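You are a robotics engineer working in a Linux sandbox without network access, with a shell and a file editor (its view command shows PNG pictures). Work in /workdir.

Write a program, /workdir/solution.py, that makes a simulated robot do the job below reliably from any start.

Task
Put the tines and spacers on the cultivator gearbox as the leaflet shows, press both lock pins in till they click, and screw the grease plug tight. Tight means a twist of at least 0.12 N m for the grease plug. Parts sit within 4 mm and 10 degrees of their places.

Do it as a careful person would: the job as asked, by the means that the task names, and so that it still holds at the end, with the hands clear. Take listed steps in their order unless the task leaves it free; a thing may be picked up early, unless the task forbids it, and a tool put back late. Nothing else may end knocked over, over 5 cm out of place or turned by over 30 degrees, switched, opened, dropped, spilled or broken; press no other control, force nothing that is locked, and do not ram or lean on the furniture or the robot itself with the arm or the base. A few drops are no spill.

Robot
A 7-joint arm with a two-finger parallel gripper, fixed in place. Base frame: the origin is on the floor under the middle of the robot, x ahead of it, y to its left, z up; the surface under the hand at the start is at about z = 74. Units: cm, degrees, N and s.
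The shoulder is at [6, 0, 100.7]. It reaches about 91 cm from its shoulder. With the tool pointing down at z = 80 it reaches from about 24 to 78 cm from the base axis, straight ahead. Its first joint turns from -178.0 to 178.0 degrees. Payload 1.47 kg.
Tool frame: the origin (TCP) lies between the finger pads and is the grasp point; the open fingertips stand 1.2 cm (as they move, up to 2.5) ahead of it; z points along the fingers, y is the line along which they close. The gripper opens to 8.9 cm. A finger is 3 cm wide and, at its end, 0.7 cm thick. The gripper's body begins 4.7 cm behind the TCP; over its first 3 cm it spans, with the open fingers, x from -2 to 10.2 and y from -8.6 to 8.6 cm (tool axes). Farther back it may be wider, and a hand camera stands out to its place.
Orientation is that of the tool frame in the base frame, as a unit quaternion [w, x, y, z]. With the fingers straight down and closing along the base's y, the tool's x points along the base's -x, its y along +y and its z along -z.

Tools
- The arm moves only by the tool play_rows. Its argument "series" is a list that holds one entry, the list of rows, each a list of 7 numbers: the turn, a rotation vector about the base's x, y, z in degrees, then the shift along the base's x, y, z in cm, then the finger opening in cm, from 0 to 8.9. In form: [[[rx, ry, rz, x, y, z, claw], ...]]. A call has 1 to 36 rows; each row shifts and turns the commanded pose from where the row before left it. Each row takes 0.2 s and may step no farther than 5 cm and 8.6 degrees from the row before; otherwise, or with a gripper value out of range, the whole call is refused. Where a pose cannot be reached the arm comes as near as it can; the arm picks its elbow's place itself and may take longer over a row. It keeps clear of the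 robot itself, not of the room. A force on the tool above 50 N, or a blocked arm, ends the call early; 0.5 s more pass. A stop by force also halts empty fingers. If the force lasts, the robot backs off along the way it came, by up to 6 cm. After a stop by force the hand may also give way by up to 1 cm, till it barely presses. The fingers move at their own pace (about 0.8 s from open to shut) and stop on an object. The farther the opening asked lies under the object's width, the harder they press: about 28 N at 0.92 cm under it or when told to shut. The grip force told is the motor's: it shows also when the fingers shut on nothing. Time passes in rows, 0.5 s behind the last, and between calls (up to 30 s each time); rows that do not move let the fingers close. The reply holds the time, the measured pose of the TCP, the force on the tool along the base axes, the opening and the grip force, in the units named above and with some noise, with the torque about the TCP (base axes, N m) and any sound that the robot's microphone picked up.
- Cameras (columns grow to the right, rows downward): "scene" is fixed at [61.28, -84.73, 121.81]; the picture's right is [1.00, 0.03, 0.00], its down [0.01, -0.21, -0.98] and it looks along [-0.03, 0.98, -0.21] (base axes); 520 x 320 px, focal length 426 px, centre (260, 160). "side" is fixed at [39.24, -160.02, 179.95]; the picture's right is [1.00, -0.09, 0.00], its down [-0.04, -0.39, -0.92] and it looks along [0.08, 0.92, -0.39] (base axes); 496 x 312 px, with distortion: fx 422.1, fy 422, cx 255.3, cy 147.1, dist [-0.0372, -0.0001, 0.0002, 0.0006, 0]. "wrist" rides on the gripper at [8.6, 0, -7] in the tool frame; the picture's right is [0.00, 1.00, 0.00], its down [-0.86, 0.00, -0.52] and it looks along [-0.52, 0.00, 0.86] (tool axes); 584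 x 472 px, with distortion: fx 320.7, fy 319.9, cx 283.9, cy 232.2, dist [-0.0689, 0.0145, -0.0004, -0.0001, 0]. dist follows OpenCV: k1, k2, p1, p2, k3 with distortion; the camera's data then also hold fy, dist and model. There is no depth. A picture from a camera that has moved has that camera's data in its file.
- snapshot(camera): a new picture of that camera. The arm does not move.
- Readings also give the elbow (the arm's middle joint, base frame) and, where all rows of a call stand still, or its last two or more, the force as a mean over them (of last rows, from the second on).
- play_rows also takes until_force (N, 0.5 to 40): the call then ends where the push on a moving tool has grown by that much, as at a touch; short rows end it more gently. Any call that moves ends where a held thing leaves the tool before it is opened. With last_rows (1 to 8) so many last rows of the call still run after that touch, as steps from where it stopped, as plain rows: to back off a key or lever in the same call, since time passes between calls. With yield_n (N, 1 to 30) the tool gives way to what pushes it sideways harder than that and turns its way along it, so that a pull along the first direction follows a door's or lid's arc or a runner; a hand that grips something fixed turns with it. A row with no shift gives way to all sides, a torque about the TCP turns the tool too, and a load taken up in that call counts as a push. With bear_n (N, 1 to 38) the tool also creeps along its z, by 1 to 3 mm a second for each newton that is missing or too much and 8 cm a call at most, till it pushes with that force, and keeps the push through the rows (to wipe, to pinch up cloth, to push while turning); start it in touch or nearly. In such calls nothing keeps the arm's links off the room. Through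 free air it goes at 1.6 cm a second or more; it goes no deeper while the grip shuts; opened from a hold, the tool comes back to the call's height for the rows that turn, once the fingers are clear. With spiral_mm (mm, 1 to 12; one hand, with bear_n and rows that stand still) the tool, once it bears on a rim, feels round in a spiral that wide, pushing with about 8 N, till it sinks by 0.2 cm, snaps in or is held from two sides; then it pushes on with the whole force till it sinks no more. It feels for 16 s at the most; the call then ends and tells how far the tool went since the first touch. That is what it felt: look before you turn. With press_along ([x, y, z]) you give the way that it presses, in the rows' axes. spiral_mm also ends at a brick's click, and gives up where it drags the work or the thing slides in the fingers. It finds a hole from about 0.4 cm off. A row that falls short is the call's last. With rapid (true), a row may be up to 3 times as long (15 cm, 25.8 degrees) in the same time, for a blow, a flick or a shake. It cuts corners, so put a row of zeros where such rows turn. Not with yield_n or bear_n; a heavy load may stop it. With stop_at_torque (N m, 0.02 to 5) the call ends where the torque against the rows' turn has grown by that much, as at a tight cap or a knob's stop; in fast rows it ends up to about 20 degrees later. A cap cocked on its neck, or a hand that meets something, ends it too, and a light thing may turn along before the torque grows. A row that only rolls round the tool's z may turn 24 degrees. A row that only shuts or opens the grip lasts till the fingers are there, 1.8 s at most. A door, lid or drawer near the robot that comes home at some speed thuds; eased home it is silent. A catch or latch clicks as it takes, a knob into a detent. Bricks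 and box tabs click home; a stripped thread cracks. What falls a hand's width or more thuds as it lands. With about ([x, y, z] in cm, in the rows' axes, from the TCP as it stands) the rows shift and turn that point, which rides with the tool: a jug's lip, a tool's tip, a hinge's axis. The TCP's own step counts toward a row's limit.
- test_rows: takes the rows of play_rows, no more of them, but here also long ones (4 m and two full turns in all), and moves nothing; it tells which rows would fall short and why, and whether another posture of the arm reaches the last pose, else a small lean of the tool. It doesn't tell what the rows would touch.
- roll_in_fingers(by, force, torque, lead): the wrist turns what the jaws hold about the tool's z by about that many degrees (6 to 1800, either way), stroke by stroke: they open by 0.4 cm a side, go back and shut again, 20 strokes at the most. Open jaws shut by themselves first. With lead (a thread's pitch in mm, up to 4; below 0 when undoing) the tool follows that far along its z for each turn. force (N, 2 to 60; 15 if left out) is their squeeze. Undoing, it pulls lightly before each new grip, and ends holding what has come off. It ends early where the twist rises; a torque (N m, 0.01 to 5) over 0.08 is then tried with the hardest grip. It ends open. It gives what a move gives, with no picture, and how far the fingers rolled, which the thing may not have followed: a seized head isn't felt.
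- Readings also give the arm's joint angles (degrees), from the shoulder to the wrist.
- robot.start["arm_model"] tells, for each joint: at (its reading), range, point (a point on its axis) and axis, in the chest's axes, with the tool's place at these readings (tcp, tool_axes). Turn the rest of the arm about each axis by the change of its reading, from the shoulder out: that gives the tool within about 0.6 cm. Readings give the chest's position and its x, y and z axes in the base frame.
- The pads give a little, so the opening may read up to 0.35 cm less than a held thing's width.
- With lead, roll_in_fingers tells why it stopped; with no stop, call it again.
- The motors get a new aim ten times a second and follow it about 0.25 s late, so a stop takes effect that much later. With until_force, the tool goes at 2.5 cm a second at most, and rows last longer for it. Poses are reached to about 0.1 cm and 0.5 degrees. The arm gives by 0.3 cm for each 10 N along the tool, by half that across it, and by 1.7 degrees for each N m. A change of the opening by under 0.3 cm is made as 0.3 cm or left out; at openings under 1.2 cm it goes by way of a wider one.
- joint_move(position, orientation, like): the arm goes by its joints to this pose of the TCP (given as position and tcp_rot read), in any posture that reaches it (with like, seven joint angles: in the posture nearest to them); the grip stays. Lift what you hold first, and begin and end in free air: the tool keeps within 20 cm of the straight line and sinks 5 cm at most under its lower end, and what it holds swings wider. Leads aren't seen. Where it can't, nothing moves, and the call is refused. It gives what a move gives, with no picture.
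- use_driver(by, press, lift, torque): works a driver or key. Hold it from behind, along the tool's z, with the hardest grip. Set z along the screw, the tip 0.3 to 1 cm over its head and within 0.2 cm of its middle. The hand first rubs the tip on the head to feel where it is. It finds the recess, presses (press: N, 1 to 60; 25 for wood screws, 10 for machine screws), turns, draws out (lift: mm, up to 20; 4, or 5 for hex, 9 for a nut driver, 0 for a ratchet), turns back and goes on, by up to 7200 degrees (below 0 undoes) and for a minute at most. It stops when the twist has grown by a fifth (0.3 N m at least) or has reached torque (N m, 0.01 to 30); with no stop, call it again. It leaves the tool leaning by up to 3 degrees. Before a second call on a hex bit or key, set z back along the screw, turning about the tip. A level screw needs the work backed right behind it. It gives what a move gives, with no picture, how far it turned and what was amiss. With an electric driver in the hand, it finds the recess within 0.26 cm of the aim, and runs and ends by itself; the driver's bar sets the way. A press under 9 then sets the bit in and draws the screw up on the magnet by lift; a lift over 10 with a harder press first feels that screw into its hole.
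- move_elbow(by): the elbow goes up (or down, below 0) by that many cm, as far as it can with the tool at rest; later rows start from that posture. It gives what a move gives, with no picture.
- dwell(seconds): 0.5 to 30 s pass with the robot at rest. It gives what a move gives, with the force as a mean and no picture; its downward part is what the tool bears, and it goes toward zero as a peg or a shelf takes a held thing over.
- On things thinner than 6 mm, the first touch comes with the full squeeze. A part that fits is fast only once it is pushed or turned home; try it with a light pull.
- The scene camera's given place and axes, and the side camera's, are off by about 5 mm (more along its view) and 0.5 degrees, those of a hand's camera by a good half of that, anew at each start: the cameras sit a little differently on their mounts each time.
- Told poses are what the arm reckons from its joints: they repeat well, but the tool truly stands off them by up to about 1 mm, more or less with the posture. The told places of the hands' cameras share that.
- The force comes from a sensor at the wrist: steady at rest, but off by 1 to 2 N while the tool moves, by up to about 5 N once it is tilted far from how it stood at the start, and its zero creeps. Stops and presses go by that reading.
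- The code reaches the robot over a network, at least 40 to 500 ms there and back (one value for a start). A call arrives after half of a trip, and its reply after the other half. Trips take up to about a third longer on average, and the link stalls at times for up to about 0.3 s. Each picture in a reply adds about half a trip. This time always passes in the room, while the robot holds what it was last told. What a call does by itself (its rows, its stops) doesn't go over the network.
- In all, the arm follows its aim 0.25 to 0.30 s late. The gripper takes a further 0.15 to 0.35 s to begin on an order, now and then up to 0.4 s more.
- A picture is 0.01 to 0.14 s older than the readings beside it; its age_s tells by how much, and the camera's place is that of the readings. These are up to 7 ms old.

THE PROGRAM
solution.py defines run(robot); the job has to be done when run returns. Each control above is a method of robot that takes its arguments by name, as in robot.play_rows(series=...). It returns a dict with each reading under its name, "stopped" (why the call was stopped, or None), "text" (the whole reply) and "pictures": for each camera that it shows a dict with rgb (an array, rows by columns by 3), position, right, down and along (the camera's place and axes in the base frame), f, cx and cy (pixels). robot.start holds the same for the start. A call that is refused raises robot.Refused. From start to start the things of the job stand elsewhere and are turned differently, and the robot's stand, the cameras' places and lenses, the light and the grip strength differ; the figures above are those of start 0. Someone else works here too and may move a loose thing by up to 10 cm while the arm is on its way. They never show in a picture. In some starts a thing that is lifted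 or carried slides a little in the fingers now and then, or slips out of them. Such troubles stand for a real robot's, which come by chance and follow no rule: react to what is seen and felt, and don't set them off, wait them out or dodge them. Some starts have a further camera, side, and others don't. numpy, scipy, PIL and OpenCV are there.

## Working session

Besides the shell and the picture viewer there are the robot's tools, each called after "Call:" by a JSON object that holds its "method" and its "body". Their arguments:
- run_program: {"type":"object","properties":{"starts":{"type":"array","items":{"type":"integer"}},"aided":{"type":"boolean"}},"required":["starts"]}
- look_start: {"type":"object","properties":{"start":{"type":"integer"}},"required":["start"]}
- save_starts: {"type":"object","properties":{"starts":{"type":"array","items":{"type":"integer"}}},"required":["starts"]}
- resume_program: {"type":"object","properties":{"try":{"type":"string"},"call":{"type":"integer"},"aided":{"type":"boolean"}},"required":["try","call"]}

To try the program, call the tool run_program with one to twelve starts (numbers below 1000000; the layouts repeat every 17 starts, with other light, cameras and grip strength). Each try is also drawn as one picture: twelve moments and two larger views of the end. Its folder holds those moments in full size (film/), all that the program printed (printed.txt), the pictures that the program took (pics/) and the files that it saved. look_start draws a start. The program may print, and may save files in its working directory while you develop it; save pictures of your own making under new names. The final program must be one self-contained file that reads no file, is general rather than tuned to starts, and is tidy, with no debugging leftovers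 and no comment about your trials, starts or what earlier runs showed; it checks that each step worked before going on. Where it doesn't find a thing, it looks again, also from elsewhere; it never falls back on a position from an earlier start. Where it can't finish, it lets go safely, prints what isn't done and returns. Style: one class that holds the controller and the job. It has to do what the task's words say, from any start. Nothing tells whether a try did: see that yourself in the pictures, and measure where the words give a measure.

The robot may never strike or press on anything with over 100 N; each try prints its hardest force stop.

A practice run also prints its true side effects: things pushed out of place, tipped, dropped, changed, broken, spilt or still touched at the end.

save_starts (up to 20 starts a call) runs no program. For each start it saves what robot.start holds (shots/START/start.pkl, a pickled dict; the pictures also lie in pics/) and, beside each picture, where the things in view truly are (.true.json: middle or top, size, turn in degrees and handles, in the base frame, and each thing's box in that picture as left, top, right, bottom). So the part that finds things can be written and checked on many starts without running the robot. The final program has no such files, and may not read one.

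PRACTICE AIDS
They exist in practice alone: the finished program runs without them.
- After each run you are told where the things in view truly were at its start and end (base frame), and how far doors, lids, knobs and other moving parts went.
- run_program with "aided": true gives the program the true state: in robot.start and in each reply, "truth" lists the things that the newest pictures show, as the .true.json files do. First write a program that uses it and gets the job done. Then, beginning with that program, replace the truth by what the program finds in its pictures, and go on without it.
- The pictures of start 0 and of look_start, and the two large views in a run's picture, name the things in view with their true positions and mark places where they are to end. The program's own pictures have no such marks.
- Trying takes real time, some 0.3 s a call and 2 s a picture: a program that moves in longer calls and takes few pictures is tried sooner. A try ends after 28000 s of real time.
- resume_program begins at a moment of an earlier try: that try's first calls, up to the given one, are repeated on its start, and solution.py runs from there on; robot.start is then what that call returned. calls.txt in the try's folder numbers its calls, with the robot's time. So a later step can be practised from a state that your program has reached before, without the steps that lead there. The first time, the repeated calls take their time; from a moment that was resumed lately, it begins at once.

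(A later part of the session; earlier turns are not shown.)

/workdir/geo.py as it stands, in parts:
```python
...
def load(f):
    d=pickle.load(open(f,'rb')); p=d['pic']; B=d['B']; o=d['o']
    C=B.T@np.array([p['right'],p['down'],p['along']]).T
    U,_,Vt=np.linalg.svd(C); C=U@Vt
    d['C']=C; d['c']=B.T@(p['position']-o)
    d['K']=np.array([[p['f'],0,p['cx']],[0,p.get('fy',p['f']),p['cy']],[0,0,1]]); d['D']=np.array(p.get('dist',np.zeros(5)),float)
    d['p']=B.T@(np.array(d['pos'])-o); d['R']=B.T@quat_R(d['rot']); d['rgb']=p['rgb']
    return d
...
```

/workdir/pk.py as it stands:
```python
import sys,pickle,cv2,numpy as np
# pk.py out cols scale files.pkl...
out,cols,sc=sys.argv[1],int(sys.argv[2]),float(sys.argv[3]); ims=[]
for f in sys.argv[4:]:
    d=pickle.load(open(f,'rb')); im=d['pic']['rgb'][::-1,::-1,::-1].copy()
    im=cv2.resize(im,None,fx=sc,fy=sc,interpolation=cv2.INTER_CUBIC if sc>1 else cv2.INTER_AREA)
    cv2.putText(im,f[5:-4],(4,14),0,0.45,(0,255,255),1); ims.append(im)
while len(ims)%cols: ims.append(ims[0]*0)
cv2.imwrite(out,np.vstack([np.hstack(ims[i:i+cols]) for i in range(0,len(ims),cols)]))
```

```bash
cd /workdir && cat runs/018_start0/log.txt | cut -c1-200
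```

```text
  24  mount [-0.03 -0.18  0.45 -0.19 -0.13  0.12] c [12.22 -7.78 25.03] l22 h-1 w 8.89 j [ 38 115 -19  45 108]
    right lock pin [  5.72 -10.85   0.63] [-0.44 -0.9   0.  ]
    left lock pin [ -7.56 -17.31   0.63] [ 0.76 -0.65  0.  ]
    grease plug [ -1.79 -17.63   1.55] [ 0.  0. -1.]
    plan right lock pin False 0.7/1.6 w1.3 o2.9 sl90 sw0 [ 14.8  -15.     0.66]
  43 right lock pin #7 located [-0.   0.1  0. ] err mm[1 0 0] tilt 90/90 c [  5.58 -10.94   6.7 ] l0 h-116 w 2.84 j [  62  111  -45   56 -115]
  50  joint_move c [  5.71 -10.72  23.99] l0 h-119 w 1.3 j [  76   96  -28   79 -122]
  56 right lock pin #8 held err mm[1 0 2] tilt 90/90 c [ 14.75 -14.98   3.62] l0 h180 w 1.3 j [  9 125  -4  38 -88]
  64 right lock pin let go c [ 14.77 -15.06   0.69] l0 h180 w 1.3 j [  9 126  -5  35 -87]
  67 right lock pin #9 located [ 0.  -0.1  0. ] err mm[1 0 1] tilt 90/90 c [ 14.81 -14.99   6.69] l0 h180 w 2.27 j [ 10 125  -4  41 -88]
    plan right lock pin True 0.8/2.1 w1.3 o2.9 sl45 sw0 [15.55  0.   14.05]
    plan left lock pin False 1.6/2.4 w1.3 o2.9 sl90 sw0 [-14.8  -15.     0.66]
  76 left lock pin #10 located [ 0.1 -0.   0. ] err mm[ 3 -1  0] tilt 90/90 c [ -7.53 -17.38   6.7 ] l0 h139 w 2.88 j [ 13 119  -6  42 -19]
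  85 left lock pin #11 held err mm[4 0 0] tilt 90/90 c [-14.91 -15.     3.61] l0 h180 w 1.3 j [ 19 106 -13  46 -50]
  89 left lock pin let go c [-14.81 -14.99   0.72] l0 h180 w 1.3 j [ 18 106 -14  43 -49]
  92 left lock pin #12 located [-0.1 -0.1  0. ] err mm[ 3 -1  1] tilt 90/90 c [-14.86 -14.94   6.69] l0 h180 w 2.27 j [ 19 105 -13  48 -50]
    plan left lock pin True 1.3/2.6 w1.3 o2.9 sl45 sw0 [-15.55   0.    14.05]
    plan grease plug True 0.0/0.2 w2.5 o4.1 sl0 sw0 [ 0.   0.  17.6]
  99 right dust cap #13 located [0. 0. 0.] err mm[ 1 -2  0] tilt 90/90 c [ 19.72 -13.01   7.62] l0 h180 w 6.16 j [ 13 119  -6  44 -92]
 107 right dust cap #14 held err mm[0 0 1] tilt 90/90 c [18.07 -0.02 10.98] l0 h-180 w 4.57 j [ 11  81  -7  62 -91]
 118 right dust cap let go c [ 3.6   0.04 11.  ] l0 h180 w 4.57 j [ 13  78 -10  64 -76]
 129 left dust cap #15 located [0. 0. 0.] err mm[ 1 -1  0] tilt 90/90 c [-19.4  -13.04   7.61] l0 h0 w 6.16 j [ -8  93   6  53 120]
 137 left dust cap #16 held err mm[0 0 0] tilt 90/90 c [-18.13  -0.04  11.04] l10 h-0 w 4.57 j [-10  65   3  59 118]
 153 left dust cap let go c [-3.66 -0.01 11.04] l10 h-0 w 4.57 j [-11  87   4  49 105]
 165 right short spacer #17 located [0. 0. 0.] err mm[ 1 -1  1] tilt 90/90 c [ 25.7  -12.98   7.06] l0 h-180 w 4.25 j [  -2  117    1   43 -104]
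 173 right short spacer #18 held err mm[ 1  0 -1] tilt 90/90 c [18.31 -0.02 10.96] l0 h-180 w 2.66 j [  1  80  -1  63 -94]
 184 right short spacer let go c [ 5.06  0.06 10.95] l0 h180 w 2.66 j [  2  79  -1  63 -82]
 196 left short spacer #19 located [0. 0. 0.] err mm[ 1 -2  1] tilt 90/90 c [-25.64 -13.02   7.1 ] l0 h0 w 4.25 j [-18  81  14  58 120]
 205 left short spacer #20 held err mm[0 0 0] tilt 90/90 c [-18.33   0.06  11.03] l10 h0 w 2.66 j [-20  63  12  60 114]
 217 left short spacer let go c [-5.1   0.01 10.99] l10 h0 w 2.66 j [-20  86  12  50 102]
 226 right tine #21 located [0. 0. 0.] err mm[ 1 -1  0] tilt 90/90 c [27.52  2.4  19.97] l1 h90 w 1.87 j [ -8  57   6  79 -14]
 235 right tine #22 held err mm[ 1 -1 -1] tilt 90/90 c [18.61  0.04 11.04] l0 h90 w 0.29 j [-8 78  5 66 -7]
 246 right tine let go c [ 6.91 -0.04 10.91] l0 h90 w 0.29 j [-6 77  3 67  5]
    plan left tine True 1.3/3.5 w0.3 o1.9 sl90 sw0 [-7.  0. 11.]
 259 left tine #23 located [0. 0. 0.] err mm[ 1 -1  0] tilt 90/90 c [-27.47  -7.05  15.78] l41 h-90 w 1.87 j [ 11  94 -61  36 -94]
 268 left tine #24 held err mm[ 0 -2 -1] tilt 90/90 c [-18.67   0.01  10.98] l41 h-90 w 0.29 j [  6 103 -66  24 -94]
 278 left tine let go c [-7.09 -0.05 10.98] l41 h-90 w 0.29 j [  2 115 -73  13 -94]
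 293 right long spacer #25 located [0. 0. 0.] err mm[ 1 -2  1] tilt 90/90 c [ 32.26 -12.87   7.19] l0 h0 w 4.28 j [-17 112   9  45  64]
 302 right long spacer #26 held err mm[2 1 0] tilt 90/90 c [19.03  0.07 11.03] l0 h0 w 2.66 j [-12  80   8  63  80]
 310 right long spacer let go c [ 9.79  0.02 10.99] l0 h-0 w 2.66 j [-13  80   8  64  89]
 324 left long spacer #27 located [0. 0. 0.] err mm[ 1 -1  1] tilt 90/90 c [-32.27 -12.84   7.01] l0 h-180 w 4.28 j [ 20  61 -18  67 -40]
 332 left long spacer #28 held err mm[1 1 1] tilt 90/90 c [-19.03   0.08  11.04] l10 h-180 w 2.66 j [ 17  61 -21  62 -51]
 351  STOP None F[ 0.1 -0.  -1. ] c [-9.84 -0.01 10.97] l10 h-180 w 2.66 j [ 18  79 -19  54 -57]
 352 left long spacer let go c [-9.78 -0.02 10.97] l10 h-180 w 2.66 j [ 18  80 -19  54 -57]
 362 right tine #29 located [0. 0. 0.] err mm[ 1 -1  0] tilt 90/90 c [36.49  1.15 19.9 ] l10 h90 w 1.87 j [  1  72   3  63 -21]
 372 right tine #30 held err mm[ 1 -1 -2] tilt 90/90 c [18.68  0.01 11.03] l10 h90 w 0.29 j [ 2 93  0 50 -4]
 383  STOP stopped in row 23: it sank and bears again, or is held from two sides; the commanded pose is now the measured one F[ 1.1 -0.4 -3.4] c [12.31  0.04 10.82] l10 h90 w 0.29 j [ 3 94 -4 48  5]
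 384 right tine let go c [12.32  0.04 10.82] l11 h90 w 0.29 j [ 2 94 -4 48  5]
 397 left tine #31 located [0. 0. 0.] err mm[1 0 0] tilt 90/90 c [-36.42  -6.97  15.9 ] l41 h-90 w 1.87 j [ 22  73 -64  50 -96]
 407 left tine #32 held err mm[ 0 -1 -1] tilt 90/90 c [-18.71   0.    10.98] l41 h-90 w 0.29 j [ 19 102 -73  29 -91]
 415 left tine let go c [-12.53  -0.05  10.99] l41 h-89 w 0.29 j [ 16 110 -76  21 -91]
 430 right end collar #33 located [0. 0. 0.] err mm[ 1 -1  0] tilt 90/90 c [ 39.84 -12.97   6.97] l10 h0 w 5.0 j [-10  98  17  57  50]
 438 right end collar #34 held err mm[0 0 1] tilt 90/90 c [17.92  0.01 11.01] l10 h0 w 3.35 j [-4 79 14 65 75]
 445 right end collar let go c [14.02  0.01 10.97] l10 h-0 w 3.35 j [-4 80 13 64 79]
 456 left end collar #35 located [0. 0. 0.] err mm[ 2 -1  0] tilt 90/90 c [-35.54 -12.87   6.72] l10 h0 w 4.97 j [  6  66   3  56 131]
 469 left end collar #36 held err mm[0 0 0] tilt 90/90 c [-18.04   0.08  11.  ] l22 h178 w 3.35 j [ 21  68 -41  60 -36]
 482 left end collar let go c [-14.3   -0.03  11.03] l22 h179 w 3.35 j [ 21  78 -41  55 -36]
    plan right lock pin True 0.8/2.1 w1.3 o2.9 sl45 sw0 [15.55  0.   14.05]
 494 right lock pin #37 located [-0.1 -0.   0. ] err mm[0 0 1] tilt 90/90 c [ 18.61 -15.26   5.78] l45 h177 w 2.84 j [  28  114   33   59 -131]
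 508 right lock pin #38 held err mm[ 0  0 -2] tilt 180/0 c [15.59  0.02 15.52] l45 h-20 w 1.3 j [10 91 46 63 70]
 512 right lock pin let go c [15.55  0.01 13.95] l45 h-20 w 1.3 j [10 92 46 62 69]
 526  heard snap c [16.29 -0.02 15.93] l2 h0 w 0.0 j [ 1 79  2 66 87]
    plan left lock pin True 1.3/2.6 w1.3 o2.9 sl45 sw0 [-15.55   0.    14.05]
 536 left lock pin #39 located [-0.1 -0.   0. ] err mm[ 2 -1  1] tilt 90/90 c [-18.7  -15.06   5.59] l45 h-2 w 2.88 j [ -1  45 -28 103 140]
 550 left lock pin #40 held err mm[ 0  0 -3] tilt 180/1 c [-15.55   0.21  15.41] l45 h-140 w 1.3 j [ 21  61 -62  82 -70]
 554 left lock pin let go c [-15.56   0.05  14.23] l45 h-140 w 1.3 j [ 21  63 -63  81 -69]
 560  joint_move c [-16.81  -4.93  26.05] l27 h-160 w 0.0 j [ 24  37 -45 102 -70]
 576  heard snap c [-16.35   0.11  15.98] l2 h180 w 0.0 j [ -1  40  -1  82 -64]
    plan grease plug True 0.0/0.3 w2.5 o4.1 sl0 sw0 [ 0.   0.  17.6]
 585 grease plug #41 located [-0.1  0.   0. ] err mm[ 0 -1  0] tilt 180/0 c [ -1.85 -17.64   7.56] l0 h-110 w 4.03 j [   6  125   -3   41 -139]
 595 grease plug #42 held err mm[-1  0  1] tilt 180/0 c [-0.04  0.08 18.57] l0 h-170 w 2.48 j [ -2  65   1  77 -88]
 600 grease plug let go c [-0.16  0.07 17.55] l0 h-170 w 2.48 j [ -1  67   1  75 -88]
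 610  roll_in_fingers c [-0.02  0.03 19.6 ] l0 h90 w 3.96 j [-17  67  11  76   7]
 673  STOP None F[ 0.4 -0.1 -0.1] c [-0.09  0.03 19.33] l1 h-70 w 3.74 j [-17  66  11  76 168]
 673  roll_in_fingers c [-0.09  0.03 19.33] l1 h-70 w 3.74 j [-17  66  11  76 168]
 694  STOP the twist at the wrist rose to the torque asked for F[ 0.2 -0.5 -0.3] c [-0.11  0.02 19.35] l0 h90 w 3.74 j [11 67 -7 76 16]
```

View /workdir/runs/018_start0/film.png

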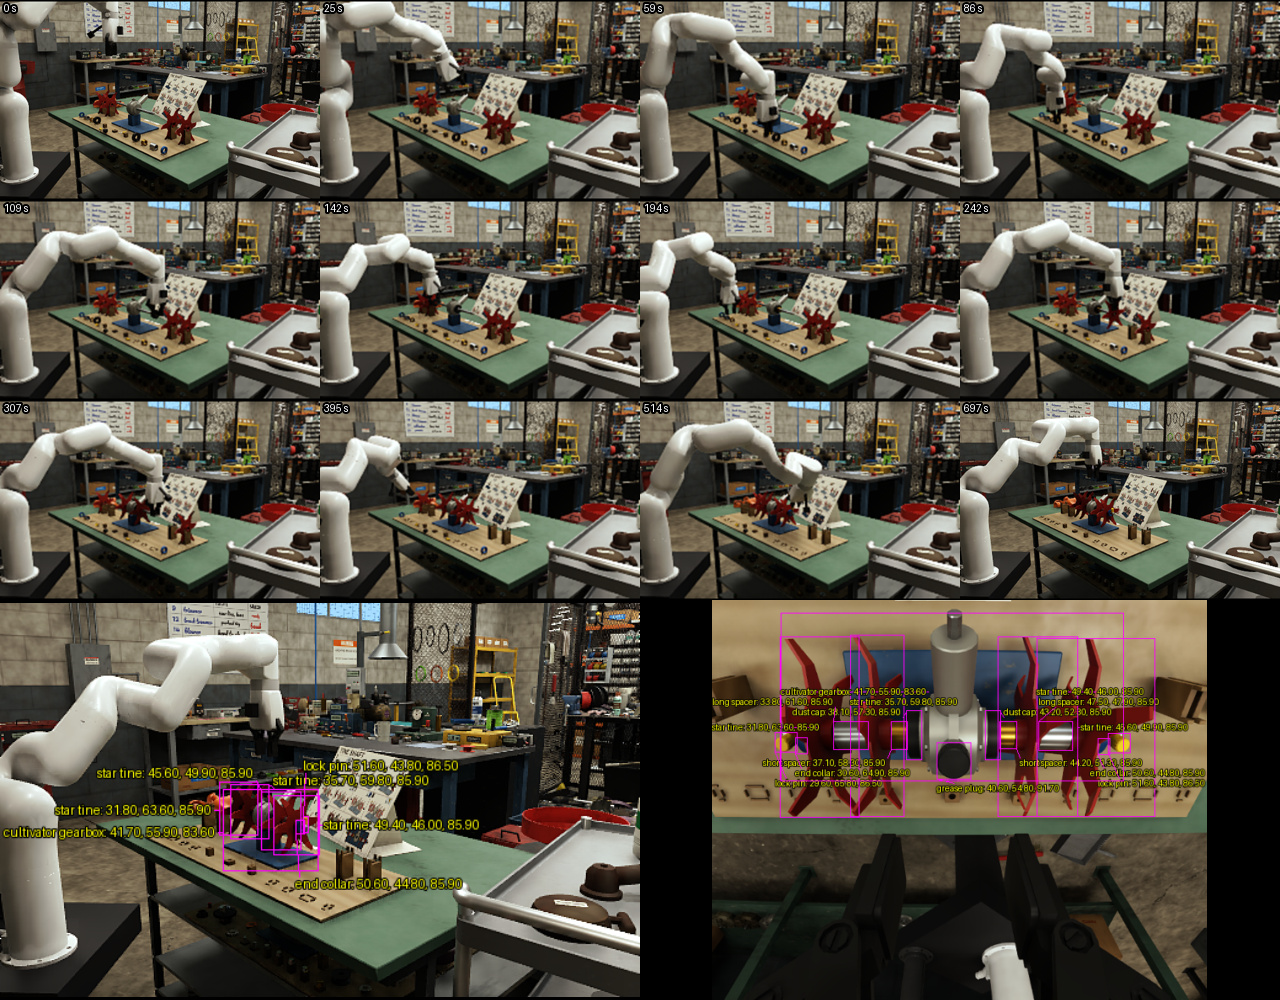

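```bash
cd /workdir && awk 'NR<3 || ($0 ~ /./)' runs/018_start0/calls.txt | cut -c1-220 | sed -n '176,215p'; ls runs/018_start0 | grep -v pkl; du -sh runs; df -h . | tail -1
```

```text
176 297.2 s play_rows
177 298.2 s play_rows
178 300.7 s play_rows
179 301.5 s play_rows
180 301.7 s snapshot
181 302.6 s play_rows
182 303.5 s play_rows
183 306.7 s play_rows
184 310.4 s play_rows
185 312.2 s play_rows
186 313.5 s play_rows
187 321.8 s play_rows
188 323.1 s play_rows
189 323.9 s play_rows
190 324.0 s snapshot
191 325.1 s play_rows
192 326.6 s play_rows
193 328.0 s play_rows
194 329.1 s play_rows
195 331.5 s play_rows
196 332.4 s play_rows
197 332.5 s snapshot
198 333.5 s play_rows
199 334.3 s play_rows
200 336.7 s play_rows
201 338.1 s play_rows
202 350.7 s play_rows
203 351.6 s play_rows
204 353.2 s play_rows
205 354.6 s play_rows
206 357.0 s play_rows
207 361.5 s play_rows
208 362.4 s play_rows
209 362.5 s snapshot
210 363.9 s play_rows
211 365.4 s play_rows
212 366.8 s play_rows
213 368.3 s play_rows
214 371.0 s play_rows
215 371.8 s play_rows
calls.txt
film
film.png
log.txt
pics
printed.txt
solution.py
1.4G	runs
/dev/vda        252G  2.8G   79G   4% /
```

Call:
{"method": "run_program", "body": {"starts": [1,4,12,6], "aided": true}}

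```text
start 1: the program ran to its end; ended at 693 s after 358 calls; force stops 0; side effects: none; picture: runs/019_start1/film.png
truly, at the start (base frame, cm): dust cap middle [22.0, 55.2, 77.3], turned -135.0 degrees; short spacer middle [17.7, 59.4, 76.3], turned -135.0 degrees; star tine middle [26.5, 72.4, 82.7], turned 45.0 degrees; long spacer middle [13.0, 64.2, 76.3], turned -135.0 degrees; star tine middle [20.1, 78.8, 82.7], turned 45.0 degrees; end collar middle [8.3, 68.8, 76.7], turned -135.0 degrees; dust cap middle [48.1, 29.0, 77.3], turned -135.0 degrees; short spacer middle [52.4, 24.8, 76.3], turned -135.0 degrees; star tine middle [65.4, 33.5, 82.7], turned 45.0 degrees; long spacer middle [57.1, 20.1, 76.3], turned -135.0 degrees; star tine middle [71.7, 27.2, 82.7], turned 45.0 degrees; end collar middle [61.8, 15.4, 76.7], turned -135.0 degrees; lock pin middle [25.5, 46.6, 75.6], turned -15.0 degrees; lock pin middle [37.1, 43.7, 75.6], turned 9.0 degrees; grease plug middle [40.0, 31.5, 76.1], turned -133.0 degrees
truly, at the end (base frame, cm): dust cap middle [41.6, 53.8, 85.9], turned 45.0 degrees; short spacer middle [40.7, 54.8, 85.9], turned 45.0 degrees; star tine middle [39.2, 56.2, 85.9], turned 45.0 degrees; long spacer middle [37.3, 58.1, 85.9], turned 45.0 degrees; star tine middle [35.4, 60.1, 85.9], turned 45.0 degrees; end collar middle [34.1, 61.3, 85.9], turned 45.0 degrees; dust cap middle [46.8, 48.7, 85.9], turned -135.0 degrees; short spacer middle [47.8, 47.8, 85.9], turned -135.0 degrees; star tine middle [49.2, 46.3, 85.9], turned -135.0 degrees; long spacer middle [51.1, 44.4, 85.9], turned -135.0 degrees; star tine middle [53.0, 42.5, 85.9], turned -135.0 degrees; end collar middle [54.2, 41.3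, 85.9], turned -135.0 degrees; lock pin middle [33.2, 62.2, 86.5], turned 153.0 degrees; lock pin middle [55.2, 40.3, 86.5], turned -76.0 degrees; grease plug middle [44.2, 51.3, 91.7], turned -71.0 degrees; cultivator gearbox middle [45.3, 52.3, 83.6], turned -45.0 degrees
All parts are on, both pins clicked and the plug is tight.

start 4: the program ran to its end; ended at 766 s after 355 calls; force stops 1, the hardest at 62 N; side effects: none; picture: runs/019_start4/film.png
truly, at the start (base frame, cm): dust cap middle [25.5, 44.6, 77.3], turned -135.0 degrees; short spacer middle [21.2, 48.8, 76.3], turned -135.0 degrees; star tine middle [30.0, 61.8, 82.7], turned 45.0 degrees; star tine middle [23.6, 68.2, 82.7], turned 45.0 degrees; dust cap middle [51.7, 18.5, 77.3], turned -135.0 degrees; short spacer middle [55.9, 14.2, 76.3], turned -135.0 degrees; star tine middle [68.9, 23.0, 82.7], turned 45.0 degrees; long spacer middle [60.6, 9.5, 76.3], turned -135.0 degrees; star tine middle [75.3, 16.6, 82.7], turned 45.0 degrees; end collar middle [65.3, 4.8, 76.7], turned -135.0 degrees; lock pin middle [35.4, 39.2, 75.6], turned -29.0 degrees; lock pin middle [47.7, 26.5, 75.6], turned 79.0 degrees; grease plug middle [38.0, 25.6, 76.1], turned 78.0 degrees; cultivator gearbox middle [48.8, 41.7, 83.6], turned -45.0 degrees; tine kit board middle [46.3, 39.3, 78.3], turned -45.0 degrees
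truly, at the end (base frame, cm): dust cap middle [45.2, 43.2, 85.9], turned 45.0 degrees; short spacer middle [44.2, 44.2, 85.9], turned 45.0 degrees; star tine middle [42.8, 45.6, 85.9], turned -135.0 degrees; long spacer middle [40.9, 47.5, 85.9], turned -135.0 degrees; star tine middle [39.0, 49.5, 85.9], turned -135.0 degrees; end collar middle [37.7, 50.7, 85.9], turned -135.0 degrees; dust cap middle [50.3, 38.1, 85.9], turned -135.0 degrees; short spacer middle [51.3, 37.1, 85.9], turned -135.0 degrees; star tine middle [52.7, 35.7, 85.9], turned -135.0 degrees; long spacer middle [54.6, 33.8, 85.9], turned -135.0 degrees; star tine middle [56.5, 31.9, 85.9], turned -135.0 degrees; end collar middle [57.7, 30.7, 85.9], turned -135.0 degrees; lock pin middle [36.7, 51.7, 86.5], turned 152.0 degrees; lock pin middle [58.7, 29.7, 86.5], turned -64.0 degrees; grease plug middle [47.7, 40.7, 91.7], turned 80.0 degrees; cultivator gearbox middle [48.8, 41.7, 83.6], turned -45.0 degrees
All parts are on, both pins clicked and the plug is tight.

start 12: the program ran to its end; ended at 974 s after 498 calls; force stops 2, the hardest at 70 N; side effects: none; picture: runs/019_start12/film.png
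truly, at the start (base frame, cm): dust cap middle [32.6, 44.6, 77.3], turned -135.0 degrees; short spacer middle [28.3, 48.8, 76.3], turned -135.0 degrees; star tine middle [37.1, 61.8, 82.7], turned 45.0 degrees; star tine middle [30.7, 68.2, 82.7], turned 45.0 degrees; dust cap middle [58.7, 18.4, 77.3], turned -135.0 degrees; short spacer middle [63.0, 14.2, 76.3], turned -135.0 degrees; star tine middle [76.0, 22.9, 82.7], turned 45.0 degrees; long spacer middle [67.7, 9.4, 76.3], turned -135.0 degrees; star tine middle [82.3, 16.6, 82.7], turned 45.0 degrees; end collar middle [72.4, 4.8, 76.7], turned -135.0 degrees; lock pin middle [43.5, 38.8, 75.6], turned 97.0 degrees; lock pin middle [56.1, 24.7, 75.6], turned 5.0 degrees; grease plug middle [49.3, 30.0, 76.2], turned 63.0 degrees
truly, at the end (base frame, cm): dust cap middle [52.3, 43.2, 85.9], turned -135.0 degrees; star tine middle [49.9, 45.6, 85.9], turned -135.0 degrees; long spacer middle [48.0, 47.5, 85.9], turned -135.0 degrees; star tine middle [46.0, 49.4, 85.9], turned -135.0 degrees; end collar middle [44.8, 50.6, 85.9], turned 45.0 degrees; star tine middle [59.7, 35.7, 85.9], turned 45.0 degrees; star tine middle [63.5, 31.9, 85.9], turned 45.0 degrees; lock pin middle [43.8, 51.7, 86.5], turned 154.0 degrees; cultivator gearbox middle [55.9, 41.7, 83.6], turned -45.0 degrees
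grease plug: it slipped out of the fingers
grease plug: the grease plug is nowhere to be seen
grease plug: the grease plug is nowhere to be seen
grease plug: the grease plug is nowhere to be seen
grease plug: the grease plug is nowhere to be seen
Stopped: no success with the grease plug
Not done: grease plug

start 6: the program ran to its end; ended at 923 s after 443 calls; force stops 1, the hardest at 59 N; side effects: none; picture: runs/019_start6/film.png
truly, at the start (base frame, cm): dust cap middle [29.0, 41.1, 77.3], turned -135.0 degrees; short spacer middle [24.8, 45.3, 76.3], turned -135.0 degrees; star tine middle [33.5, 58.3, 82.7], turned 45.0 degrees; star tine middle [27.2, 64.7, 82.7], turned 45.0 degrees; dust cap middle [55.2, 14.9, 77.3], turned -135.0 degrees; short spacer middle [59.4, 10.7, 76.3], turned -135.0 degrees; star tine middle [72.4, 19.4, 82.7], turned 45.0 degrees; long spacer middle [64.2, 5.9, 76.3], turned -135.0 degrees; star tine middle [78.8, 13.1, 82.7], turned 45.0 degrees; end collar middle [68.8, 1.3, 76.7], turned -135.0 degrees; lock pin middle [37.1, 29.9, 75.6], turned 81.0 degrees; lock pin middle [51.7, 20.5, 75.6], turned 124.0 degrees; grease plug middle [40.8, 22.9, 76.1], turned -178.0 degrees
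truly, at the end (base frame, cm): dust cap middle [48.8, 39.7, 85.9], turned -135.0 degrees; short spacer middle [47.8, 40.7, 85.9], turned -135.0 degrees; star tine middle [46.4, 42.1, 85.9], turned -135.0 degrees; long spacer middle [44.5, 44.0, 85.9], turned -135.0 degrees; star tine middle [42.5, 45.9, 85.9], turned 45.0 degrees; end collar middle [41.4, 47.1, 85.9], turned -135.0 degrees; dust cap middle [53.9, 34.6, 85.9], turned -135.0 degrees; short spacer middle [54.9, 33.6, 85.9], turned -135.0 degrees; star tine middle [56.3, 32.2, 85.9], turned -135.0 degrees; long spacer middle [58.2, 30.3, 85.9], turned -135.0 degrees; star tine middle [60.1, 28.3, 85.9], turned 45.0 degrees; end collar middle [61.3, 27.2, 85.9], turned -135.0 degrees; lock pin middle [40.3, 48.1, 86.5], turned 153.0 degrees; lock pin middle [62.3, 26.1, 86.5], turned 103.0 degrees; grease plug middle [51.3, 37.1, 91.7], turned 164.0 degrees; cultivator gearbox middle [52.4, 38.2, 83.6], turned -45.0 degrees
right lock pin: it slipped out of the fingers
left dust cap: it slipped out of the fingers
left short spacer: it slipped out of the fingers
left short spacer: it stopped 11.3 cm short of its place
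right lock pin: it slipped out of the fingers
All parts are on, both pins clicked and the plug is tight.
```

```bash
cd /workdir; for s in 1 4 12 6; do echo "=== $s"; grep -E -B2 -A1 "STOP [^t]|TROUBLE|CHANGED|NONE|examined" runs/019_start$s/log.txt | cut -c1-230 | head -90; done
```

```text
=== 1
 383 left tine #31 located [0. 0. 0.] err mm[0 0 0] tilt 90/90 c [-36.55  -6.83  15.93] l41 h-90 w 1.87 j [ 30  84 -71  48 -92]
 391  joint_move c [-36.56   2.26  23.83] l41 h-90 w 0.29 j [  33   65  -62   57 -110]
 397 left tine #32 held err mm[0 0 0] tilt 90/90 CHANGED [-0.22  0.01  0.37] [ 1. -2.  1.] err mm[ 0  4 -1] tilt 90/90 c [-18.64   0.4   10.97] l41 h-90 w 0.29 j [-13 110 -59  14 -99]
 408  STOP stopped in row 27: it sank and bears again, or is held from two sides; the commanded pose is now the measured one F[-1.3  0.1 -3.1] c [-12.44   0.29  10.81] l39 h-88 w 0.29 j [ -10  117  -56    6 -110]
 409 left tine let go c [-12.45   0.29  10.81] l39 h-88 w 0.29 j [ -10  117  -56    6 -110]
--
 591 grease plug let go c [ 0.01 -0.06 17.57] l0 h10 w 2.49 j [-2 71  1 74 88]
 603  roll_in_fingers c [-0.04 -0.05 19.54] l1 h90 w 3.96 j [12 71 -7 73 12]
 668  STOP None F[-0.1  0.2  0.2] c [ 0.05 -0.08 19.28] l0 h-70 w 3.63 j [-11  72   7  73 164]
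 668  roll_in_fingers c [ 0.05 -0.08 19.28] l0 h-70 w 3.63 j [-11  72   7  73 164]
=== 4
 610 left lock pin #40 held err mm[-1 -1  1] tilt 180/1 c [-15.52  -0.04  15.54] l45 h-150 w 1.27 j [ 30  95 -63  77 -58]
 618 left lock pin let go c [-15.6    0.02  14.43] l45 h-150 w 1.27 j [ 30  95 -63  76 -57]
 634  STOP stopped in row 7: the force on the tool passed its limit at 62 N (the readings are from after the stop); the commanded pose is now the measured one F[0.4 1.1 0.5]snap c [-16.39  -0.02  16.02] l0 h-180 w 0.53 j [ 38  88 
    plan grease plug True 0.1/0.1 w2.5 o4.1 sl0 sw0 [ 0.   0.  17.6]
--
 664 grease plug let go c [-0.02  0.08 17.49] l0 h10 w 2.48 j [ 25  90 -11  68  86]
 674  roll_in_fingers c [-0.05 -0.02 19.51] l0 h90 w 3.96 j [ 36  91 -16  68  10]
 739  STOP None F[ 0.3  0.8 -0.4] c [-0.06 -0.   19.16] l0 h-60 w 3.76 j [  0  92   0  66 150]
 739  roll_in_fingers c [-0.06 -0.   19.16] l0 h-60 w 3.76 j [  0  92   0  66 150]
=== 12
  26 right lock pin search c [12.13 -8.04 24.95] l22 h-2 w 8.89 j [-10 113  -5  40  78]
  48 right lock pin #10 examined [ 13.05 -11.06   0.63] (array([ 13.04, -11.05,   0.63]), array([-0.78,  0.63,  0.  ])) err mm[-2  0  0] tilt 90/90 c [ 14.29 -11.08   9.95] l0 h0 w 8.89 j [-34 104  20  53  56]
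  48  mount [-0.14 -0.22 -0.02 -0.1   0.03 -0.06] c [ 14.29 -11.08   9.95] l0 h0 w 8.89 j [-34 104  20  53  56]
--
 526 right lock pin #40 held err mm[ 0  0 -3] tilt 180/1 c [15.51  0.03 15.5 ] l45 h-30 w 1.27 j [-4 70 49 77 68]
 536 right lock pin let go c [15.64 -0.02 14.21] l45 h-30 w 1.27 j [-4 71 50 76 67]
 549  STOP stopped in row 8: the force on the tool passed its limit at 70 N (the readings are from after the stop); the commanded pose is now the measured one F[ 0.1 -0.3  1.3]snap c [16.37 -0.16 16.  ] l0 h-0 w 0.0 j [-15  63  11
    plan left lock pin True 1.0/2.1 w1.3 o2.9 sl45 sw0 [-15.55   0.    14.05]
--
 576 left lock pin #42 held err mm[-1  0 -1] tilt 180/0 c [-15.66  -0.06  15.45] l45 h-150 w 1.27 j [  8  90 -55  67 -68]
 581 left lock pin let go c [-15.51  -0.05  14.05] l45 h-150 w 1.27 j [  7  92 -56  65 -66]
 594  STOP stopped in row 7: the force on the tool passed its limit at 52 N (the readings are from after the stop); the commanded pose is now the measured one F[ 0.1 -0.6  1.3]snap c [-16.29   0.18  16.02] l1 h180 w 0.0 j [ 15  75
    plan grease plug True 1.1/2.0 w2.5 o4.1 sl35 sw0 [ 0.   0.  17.6]
 610 grease plug #43 located [-0.  -0.4  0. ] err mm[ 0 -1 -3] tilt 133/90 c [  5.98 -12.55   7.38] l23 h-108 w 4.0 j [-14 121  43  41 147]
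 629 grease plug #44 held err mm[-3 -1  0] tilt 179/99 c [ 0.02  0.02 18.54] l35 h160 w 2.52 j [ 12  82  31  68 -99]
 640  STOP stopped in row 24: the held thing left the tool; the commanded pose is now the measured one F[0.1 0.4 0.7] c [ 2.07 -0.52 19.77] l36 h160 w 1.56 j [  13   84   32   66 -101]
 640 grease plug TROUBLE it slipped out of the fingers c [ 2.07 -0.52 19.77] l36 h160 w 1.56 j [  13   84   32   66 -101]
 640 grease plug search c [ 2.07 -0.52 19.77] l36 h160 w 1.56 j [  13   84   32   66 -101]
 717 grease plug #56 examined [ 33.9  -23.34   0.23] no  c [ 35.14 -23.36   9.57] l0 h0 w 8.89 j [-54 100  37  60  21]
 720  joint_move c [ 35.16 -23.38  25.99] l0 h0 w 8.89 j [-60  85  26  80  28]
 726 grease plug TROUBLE the grease plug is nowhere to be seen c [-32.12 -13.96  25.06] l31 h90 w 8.89 j [  0 121 -28  35  52]
 726 grease plug search c [-32.12 -13.96  25.06] l31 h90 w 8.89 j [  0 121 -28  35  52]
 750  joint_move c [11.99 -8.   26.03] l22 h-2 w 8.89 j [-72 112  14  42  65]
 801 grease plug TROUBLE the grease plug is nowhere to be seen c [-31.89 -13.88  24.98] l31 h90 w 8.89 j [  3 122 -29  35  52]
 801 grease plug search c [-31.89 -13.88  24.98] l31 h90 w 8.89 j [  3 122 -29  35  52]
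 826  joint_move c [11.94 -7.96 25.97] l22 h-2 w 8.89 j [-71 112  13  42  66]
 876 grease plug #80 examined [ 33.77 -23.36   0.23] no  c [ 35.02 -23.32   9.54] l0 h0 w 8.89 j [-59 100  42  62  18]
 880  joint_move c [ 35.03 -23.3   25.99] l0 h0 w 8.89 j [-66  85  31  82  25]
 886 grease plug TROUBLE the grease plug is nowhere to be seen c [-32.14 -14.08  24.98] l31 h90 w 8.89 j [ -2 122 -28  35  52]
 886 grease plug search c [-32.14 -14.08  24.98] l31 h90 w 8.89 j [ -2 122 -28  35  52]
 911  joint_move c [12.11 -7.93 26.01] l22 h-2 w 8.89 j [-72 112  15  42  65]
 963 grease plug #93 examined [ 33.32 -23.26   0.34] no  c [ 34.57 -23.27   9.65] l0 h0 w 8.89 j [-61 100  43  63  18]
 966  joint_move c [ 34.58 -23.26  26.09] l0 h0 w 8.89 j [-68  85  32  82  25]
 971 grease plug TROUBLE the grease plug is nowhere to be seen c [-31.89 -13.88  24.97] l31 h90 w 8.89 j [ -3 121 -29  35  52]
=== 6
    plan right lock pin False 2.4/3.4 w1.3 o2.9 sl90 sw0 [ 14.8  -15.     0.66]
  42 right lock pin #7 located [-0.   0.1  0. ] err mm[1 2 0] tilt 90/90 c [ 12.24 -10.36   6.66] l0 h-102 w 2.88 j [-18 117  10  43 164]
  55  STOP stopped in row 31: the held thing left the tool; the commanded pose is now the measured one F[ 0.1  0.6 -0.4] c [ 14.16 -13.59   5.6 ] l0 h102 w 0.16 j [ 14 123  -6  39 -32]
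  55 right lock pin TROUBLE it slipped out of the fingers c [ 14.16 -13.59   5.6 ] l0 h102 w 0.16 j [ 14 123  -6  39 -32]
  55 right lock pin search c [ 14.16 -13.59   5.6 ] l0 h102 w 0.16 j [ 14 123  -6  39 -32]
  69 right lock pin #10 examined [ 14.06 -13.12   0.63] (array([ 14.11, -13.09,   0.87]), array([0.08, 1.  , 0.05])) err mm[2 2 2] tilt 87/90 c [ 15.41 -13.17   9.94] l0 h-0 w 8.88 j [  5 120  -1  46  66]
    plan right lock pin True 1.5/2.6 w1.3 o2.9 sl45 sw0 [15.55  0.   14.05]
--
 133 right dust cap let go c [ 3.55 -0.02 11.01] l0 h180 w 4.56 j [ 16  94  -9  58 -94]
 146 left dust cap #16 located [0. 0. 0.] err mm[2 1 0] tilt 90/90 c [-19.62 -13.     7.52] l0 h0 w 6.24 j [ 15 126  -6  41 111]
 153  STOP stopped in row 1: the held thing left the tool; the commanded pose is now the measured one F[ 0.6  0.4 -1.1] c [-19.59 -12.3    6.73] l0 h-0 w 3.55 j [ 15 125  -6  40 110]
 153 left dust cap TROUBLE it slipped out of the fingers c [-19.59 -12.3    6.73] l0 h-0 w 3.55 j [ 15 125  -6  40 110]
 153 left dust cap search c [-19.59 -12.3    6.73] l0 h-0 w 3.55 j [ 15 125  -6  40 110]
 168 left dust cap #19 examined [-18.47 -13.     2.3 ] (array([-18.53, -12.93,   2.3 ]), array([ 1.  , -0.02,  0.  ])) err mm[1 1 0] tilt 90/90 c [-17.13 -12.95  11.53] l0 h0 w 8.88 j [  5 126  -1  47 105]
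 173 left dust cap #20 located [-0.1 -0.   0. ] err mm[0 1 0] tilt 90/90 c [-19.63 -12.95   7.6 ] l0 h-1 w 6.21 j [  6 126  -2  41 110]
--
 226 right short spacer let go c [ 4.92 -0.05 10.98] l0 h180 w 2.69 j [ 12  93  -7  58 -97]
 239 left short spacer #24 located [0. 0. 0.] err mm[1 1 1] tilt 90/90 c [-25.71 -13.05   7.  ] l0 h-0 w 4.29 j [ 10 122  -5  42 117]
 245  STOP stopped in row 3: the held thing left the tool; the commanded pose is now the measured one F[ 0.4  0.7 -0.5] c [-25.61 -12.99   5.98] l0 h-0 w 1.68 j [ 10 122  -5  40 117]
 245 left short spacer TROUBLE it slipped out of the fingers c [-25.61 -12.99   5.98] l0 h-0 w 1.68 j [ 10 122  -5  40 117]
 245 left short spacer search c [-25.61 -12.99   5.98] l0 h-0 w 1.68 j [ 10 122  -5  40 117]
 265 left short spacer #27 examined [-23.35 -13.08   0.8 ] (array([-23.4 , -12.96,   1.78]), array([ 0.77, -0.04, -0.63])) err mm[2 1 3] tilt 129/141 c [-24.57 -13.18  10.16] l0 h180 w 8.88 j [ 23 122  -7  46 -62]
 271 left short spacer #28 located [-0.1  0.   0. ] err mm[1 1 3] tilt 129/141 c [-20.68 -12.97   6.87] l39 h177 w 4.24 j [  35  130   47   40 -121]
 280 left short spacer #29 held err mm[1 1 2] tilt 90/102 c [-18.32  -0.02  11.02] l0 h-180 w 2.69 j [ 15  91  -9  59 -72]
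 290  STOP stopped in row 15: it sank and bears again, or is held from two sides; the commanded pose is now the measured one F[-0.7  0.4  0. ] c [-16.23  -0.09  11.28] l0 h180 w 2.69 j [ 15  92  -8  59 -74]
 294 left short spacer let go c [-16.26  -0.12  11.24] l1 h-179 w 2.69 j [ 16  93  -8  59 -75]
 297 left short spacer TROUBLE it stopped 11.3 cm short of its place c [-17.06  -0.11  16.97] l1 h-179 w 3.68 j [ 17  90  -7  64 -76]
 306 left short spacer #30 located [ 0.2 -0.   0. ] err mm[0 1 1] tilt 90/90 c [-17.3    0.11  16.71] l0 h-0 w 4.29 j [-12  89   6  64  98]
--
 360 left tine #33 located [0. 0. 0.] err mm[1 1 0] tilt 90/90 c [-27.49   2.36  19.89] l0 h90 w 1.89 j [ 6 68 -4 75 21]
 370 left tine #34 held err mm[1 1 6] tilt 90/90 c [-18.67  -0.04  11.  ] l0 h90 w 0.29 j [ 6 90 -3 62 14]
 398  STOP None F[ 0.8  0.1 -3.2] c [-9.81 -0.07 11.46] l1 h90 w 0.29 j [ 4 93 -2 62  5]
 400 left tine let go c [-7.05 -0.02 11.51] l1 h90 w 0.29 j [ 4 94 -1 62  2]
--
 506 left tine #41 located [0. 0. 0.] err mm[1 0 0] tilt 90/90 c [-36.44   1.19  20.06] l10 h90 w 1.89 j [ 6 75 -9 62 33]
 516 left tine #42 held err mm[ 0  2 -2] tilt 90/90 c [-18.66  -0.08  11.  ] l10 h90 w 0.29 j [  5 103  -5  47  16]
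 545  STOP None F[-7.4 -2.6 -4.2] c [-12.47   0.    10.82] l8 h90 w 0.29 j [  6 103  -1  48   8]
 546 left tine let go c [-12.45   0.    10.82] l8 h90 w 0.32 j [  6 103  -1  48   7]
--
    plan right lock pin True 1.5/2.6 w1.3 o2.9 sl45 sw0 [15.55  0.   14.05]
 627 right lock pin #47 located [-0.  -0.1  0. ] err mm[1 1 2] tilt 87/90 c [ 13.83 -17.23   5.8 ] l48 h-94 w 2.85 j [ 12 145 135  24  24]
 635  STOP stopped in row 5: the held thing left the tool; the commanded pose is now the measured one F[ 0.2  0.1 -0.3] c [ 14.02 -14.14  16.83] l49 h-91 w 0.32 j [ 15 144 102  18  63]
 635 right lock pin TROUBLE it slipped out of the fingers c [ 14.02 -14.14  16.83] l49 h-91 w 0.32 j [ 15 144 102  18  63]
 635 right lock pin search c [ 14.02 -14.14  16.83] l49 h-91 w 0.32 j [ 15 144 102  18  63]
 658 right lock pin #50 examined [ 14.17 -16.38   0.63] (array([ 14.17, -16.3 ,   0.83]), array([-0.05, -1.  , -0.04])) err mm[1 0 1] tilt 92/90 c [ 12.83 -16.35   9.95] l0 h180 w 8.88 j [  18  129   -4   44 -111]
    plan right lock pin False 1.6/2.7 w1.3 o2.9 sl75 sw0 [ 14.8  -15.     0.66]
--
 774 left lock pin #57 held err mm[1 1 0] tilt 180/0 c [-15.66   0.08  15.42] l60 h-150 w 1.28 j [ 17 102 -72  77 -50]
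 779 left lock pin let go c [-15.47  -0.02  14.51] l60 h-150 w 1.28 j [ 17 102 -73  77 -49]
 793  STOP stopped in row 8: the force on the tool passed its limit at 59 N (the readings are from after the stop); the commanded pose is now the measured one F[0.6 1.8 0.7]snap c [-16.38   0.15  16.08] l1 h180 w 0.0 j [ 26  91 -1
    plan grease plug True 0.1/0.2 w2.5 o4.1 sl0 sw0 [ 0.   0.  17.6]
 802 grease plug #58 located [0.1 0.1 0. ] err mm[1 2 0] tilt 180/0 c [  2.7  -17.55   7.56] l0 h-150 w 4.03 j [  19  139   -2   38 -130]
 813 grease plug #59 held err mm[1 1 1] tilt 180/0 c [-0.03 -0.03 18.55] l0 h-170 w 2.48 j [  21   89   -9   69 -100]
 824  STOP stopped in row 22: it sank and bears again, or is held from two sides; the commanded pose is now the measured one F[ 1.1 -1.1  1.2] c [ 0.05 -0.09 17.6 ] l0 h-170 w 2.48 j [  21   89   -9   68 -100]
 824 grease plug let go c [ 0.05 -0.09 17.6 ] l0 h-170 w 2.48 j [  21   89   -9   68 -100]
 834  roll_in_fingers c [-0.04  0.04 19.63] l0 h90 w 3.97 j [ 8 90 -4 67 -4]
 898  STOP None F[1.  0.  0.1] c [ 0.01 -0.07 19.31] l1 h-80 w 3.71 j [ -9  90   5  66 161]
 898  roll_in_fingers c [ 0.01 -0.07 19.31] l1 h-80 w 3.71 j [ -9  90   5  66 161]
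```

```bash
cd /workdir && head -20 runs/019_start12/log.txt | cut -c1-200; python pk.py v/a.png 3 0.75 runs/019_start12/00[2-6]*.pkl runs/019_start12/04[345]*.pkl runs/019_start12/046*.pkl; python - <<'E'
import pickle,glob
for f in sorted(glob.glob('/workdir/runs/019_start12/0*.pkl')):
    d=pickle.load(open(f,'rb'))
    for k,c,ax,t in d['truth']:
        if k=='grease plug': print(f[-30:],c.round(1),ax.round(2),t['tilt'])
E
```

```text
  26 right lock pin search c [12.13 -8.04 24.95] l22 h-2 w 8.89 j [-10 113  -5  40  78]
  48 right lock pin #10 examined [ 13.05 -11.06   0.63] (array([ 13.04, -11.05,   0.63]), array([-0.78,  0.63,  0.  ])) err mm[-2  0  0] tilt 90/90 c [ 14.29 -11.08   9.95] l0 h0 w 8.89 j [-34 104  20
  48  mount [-0.14 -0.22 -0.02 -0.1   0.03 -0.06] c [ 14.29 -11.08   9.95] l0 h0 w 8.89 j [-34 104  20  53  56]
    right lock pin [ 13.04 -11.05   0.63] [-0.78  0.63  0.  ]
    left lock pin [-6.02 -8.52  0.63] [-0.62 -0.79  0.  ]
    grease plug [  3.88 -11.39   1.34] [-0.06  0.73 -0.68]
    plan right lock pin True 2.4/3.7 w1.3 o2.3 sl45 sw0 [15.55  0.   14.05]
    plan left lock pin False 2.4/3.4 w1.3 o2.9 sl90 sw0 [-13.2  -15.     0.66]
  65 left lock pin #11 located [0.1 0.2 0. ] err mm[-1  1  0] tilt 90/90 c [-6.99 -9.67  6.76] l0 h-128 w 2.89 j [   2  112   -1   45 -140]
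    plan left lock pin False 1.7/3.4 w0.5 o2.1 sl75 sw0 [-14.69 -14.6    0.66]
  73 left lock pin #12 located [-0.1 -0.1  0. ] err mm[-1  0  0] tilt 90/90 c [-6.62 -9.34  6.73] l15 h-128 w 2.08 j [   5   96    7   64 -148]
  90 left lock pin #13 held err mm[ 0  0 -1] tilt 90/89 c [-14.68 -14.41   3.54] l15 h-30 w 0.47 j [-31 115   2  54 130]
  95 left lock pin let go c [-14.8  -14.67   0.66] l15 h-30 w 0.47 j [-30 116   4  49 130]
  99 left lock pin #14 located [-0.2 -0.   0. ] err mm[-1 -1  1] tilt 90/90 c [-13.65 -15.35   6.84] l15 h-30 w 1.48 j [-31 114   2  54 132]
    plan left lock pin True 1.0/2.1 w1.3 o2.9 sl45 sw0 [-15.55   0.    14.05]
    plan grease plug True 1.1/2.0 w2.5 o4.1 sl35 sw0 [ 0.   0.  17.6]
 112 right dust cap #15 located [0. 0. 0.] err mm[-2  0  0] tilt 90/90 c [ 19.66 -13.01   7.52] l0 h-180 w 6.19 j [ -12  105    8   48 -122]
 121 right dust cap #16 held err mm[-1  1  0] tilt 90/90 c [18.09  0.03 11.  ] l0 h-180 w 4.55 j [ -11   60    8   71 -115]
 133 right dust cap let go c [ 3.59 -0.03 11.  ] l0 h180 w 4.55 j [ -11   78    7   63 -103]
 146 left dust cap #17 located [0. 0. 0.] err mm[-2 -1  0] tilt 90/90 c [-19.64 -12.91   7.6 ] l0 h0 w 6.16 j [-27 115  14  46  96]
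runs/019_start12/001_first.pkl [49.3 30.   1.2] [-0.89  0.45  0.  ] 90
uns/019_start12/002_survey.pkl [  3.7 -11.3   1.2] [-0.95 -0.31  0.  ] 90
uns/019_start12/003_survey.pkl [  3.7 -11.3   1.2] [-0.95 -0.31  0.  ] 90
uns/019_start12/004_survey.pkl [  3.7 -11.3   1.2] [-0.95 -0.31  0.  ] 90
uns/019_start12/005_survey.pkl [  3.7 -11.3   1.2] [-0.95 -0.31  0.  ] 90
uns/019_start12/006_survey.pkl [  3.7 -11.3   1.2] [-0.95 -0.31  0.  ] 90
/007_search_right_lock_pin.pkl [  3.8 -11.4   1.2] [-0.95 -0.31  0.  ] 90
/008_search_right_lock_pin.pkl [  3.8 -11.4   1.2] [-0.95 -0.31  0.  ] 90
009_examine_right_lock_pin.pkl [  3.8 -11.4   1.2] [-0.95 -0.31  0.  ] 90
010_examine_right_lock_pin.pkl [  3.8 -11.4   1.2] [-0.95 -0.31  0.  ] 90
2/011_locate_left_lock_pin.pkl [  3.8 -11.4   1.2] [-0.95 -0.31  0.  ] 90
2/012_locate_left_lock_pin.pkl [  3.8 -11.4   1.2] [-0.95 -0.31  0.  ] 90
t12/013_held_left_lock_pin.pkl [  3.8 -11.4   1.2] [-0.95 -0.31  0.  ] 90
2/014_locate_left_lock_pin.pkl [  3.8 -11.4   1.2] [-0.95 -0.31  0.  ] 90
rt12/023_locate_right_tine.pkl [  3.8 -11.4   1.2] [-0.95 -0.31  0.  ] 90
tart12/024_held_right_tine.pkl [  3.8 -11.4   1.2] [-0.95 -0.31  0.  ] 90
art12/025_locate_left_tine.pkl [  3.8 -11.4   1.2] [-0.95 -0.31  0.  ] 90
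start12/026_held_left_tine.pkl [  3.8 -11.4   1.2] [-0.95 -0.31  0.  ] 90
7_locate_right_long_spacer.pkl [  3.8 -11.4   1.2] [-0.95 -0.31  0.  ] 90
028_held_right_long_spacer.pkl [  3.8 -11.4   1.2] [-0.95 -0.31  0.  ] 90
start12/034_held_left_tine.pkl [  3.8 -11.4   1.2] [-0.95 -0.31  0.  ] 90
35_locate_right_end_collar.pkl [  3.8 -11.4   1.2] [-0.95 -0.31  0.  ] 90
/036_held_right_end_collar.pkl [  3.8 -11.4   1.2] [-0.95 -0.31  0.  ] 90
037_locate_left_end_collar.pkl [  3.8 -11.4   1.2] [-0.95 -0.31  0.  ] 90
2/038_held_left_end_collar.pkl [  3.8 -11.4   1.2] [-0.95 -0.31  0.  ] 90
/039_locate_right_lock_pin.pkl [  3.8 -11.4   1.2] [-0.95 -0.31  0.  ] 90
12/040_held_right_lock_pin.pkl [  3.8 -11.4   1.2] [-0.95 -0.31  0.  ] 90
2/041_locate_left_lock_pin.pkl [  3.8 -11.4   1.3] [-0.95 -0.31  0.  ] 90
t12/042_held_left_lock_pin.pkl [  3.8 -11.4   1.3] [-0.95 -0.31  0.  ] 90
t12/043_locate_grease_plug.pkl [  3.8 -11.4   1.3] [-0.95 -0.31  0.  ] 90
art12/044_held_grease_plug.pkl [ 0.3  0.2 18.1] [-0.35  0.92 -0.16] 99
t12/045_search_grease_plug.pkl [ 0.4  0.2 17.6] [0.47 0.88 0.02] 89
t12/046_search_grease_plug.pkl [ 0.4  0.2 17.6] [0.47 0.88 0.02] 89
t12/047_search_grease_plug.pkl [ 0.4  0.2 17.6] [0.47 0.88 0.02] 89
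t12/048_search_grease_plug.pkl [ 0.4  0.2 17.6] [0.47 0.88 0.02] 89
t12/049_search_grease_plug.pkl [ 0.4  0.2 17.6] [0.47 0.88 0.02] 89
t12/050_search_grease_plug.pkl [ 0.4  0.2 17.6] [0.47 0.88 0.02] 89
t12/051_search_grease_plug.pkl [ 0.4  0.2 17.6] [0.47 0.88 0.02] 89
t12/058_search_grease_plug.pkl [ 0.4  0.2 17.6] [0.47 0.88 0.02] 89
t12/059_search_grease_plug.pkl [ 0.4  0.2 17.6] [0.47 0.88 0.02] 89
t12/060_search_grease_plug.pkl [ 0.4  0.2 17.6] [0.47 0.88 0.02] 89
t12/061_search_grease_plug.pkl [ 0.4  0.2 17.6] [0.47 0.88 0.02] 89
t12/062_search_grease_plug.pkl [ 0.4  0.2 17.6] [0.47 0.88 0.02] 89
t12/063_search_grease_plug.pkl [ 0.4  0.2 17.6] [0.47 0.88 0.02] 89
t12/064_search_grease_plug.pkl [ 0.4  0.2 17.6] [0.47 0.88 0.02] 89
t12/069_search_grease_plug.pkl [ 0.4  0.2 17.6] [0.47 0.88 0.02] 89
t12/070_search_grease_plug.pkl [ 0.4  0.2 17.6] [0.47 0.88 0.02] 89
t12/071_search_grease_plug.pkl [ 0.4  0.2 17.6] [0.47 0.88 0.02] 89
t12/072_search_grease_plug.pkl [ 0.4  0.2 17.6] [0.47 0.88 0.02] 89
t12/073_search_grease_plug.pkl [ 0.4  0.2 17.6] [0.47 0.88 0.02] 89
t12/074_search_grease_plug.pkl [ 0.4  0.2 17.6] [0.47 0.88 0.02] 89
t12/075_search_grease_plug.pkl [ 0.4  0.2 17.6] [0.47 0.88 0.02] 89
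t12/082_search_grease_plug.pkl [ 0.4  0.2 17.6] [0.47 0.88 0.02] 89
t12/083_search_grease_plug.pkl [ 0.4  0.2 17.6] [0.47 0.88 0.02] 89
t12/084_search_grease_plug.pkl [ 0.4  0.2 17.6] [0.47 0.88 0.02] 89
t12/085_search_grease_plug.pkl [ 0.4  0.2 17.6] [0.47 0.88 0.02] 89
t12/086_search_grease_plug.pkl [ 0.4  0.2 17.6] [0.47 0.88 0.02] 89
t12/087_search_grease_plug.pkl [ 0.4  0.2 17.6] [0.47 0.88 0.02] 89
t12/088_search_grease_plug.pkl [ 0.4  0.2 17.6] [0.47 0.88 0.02] 89
```

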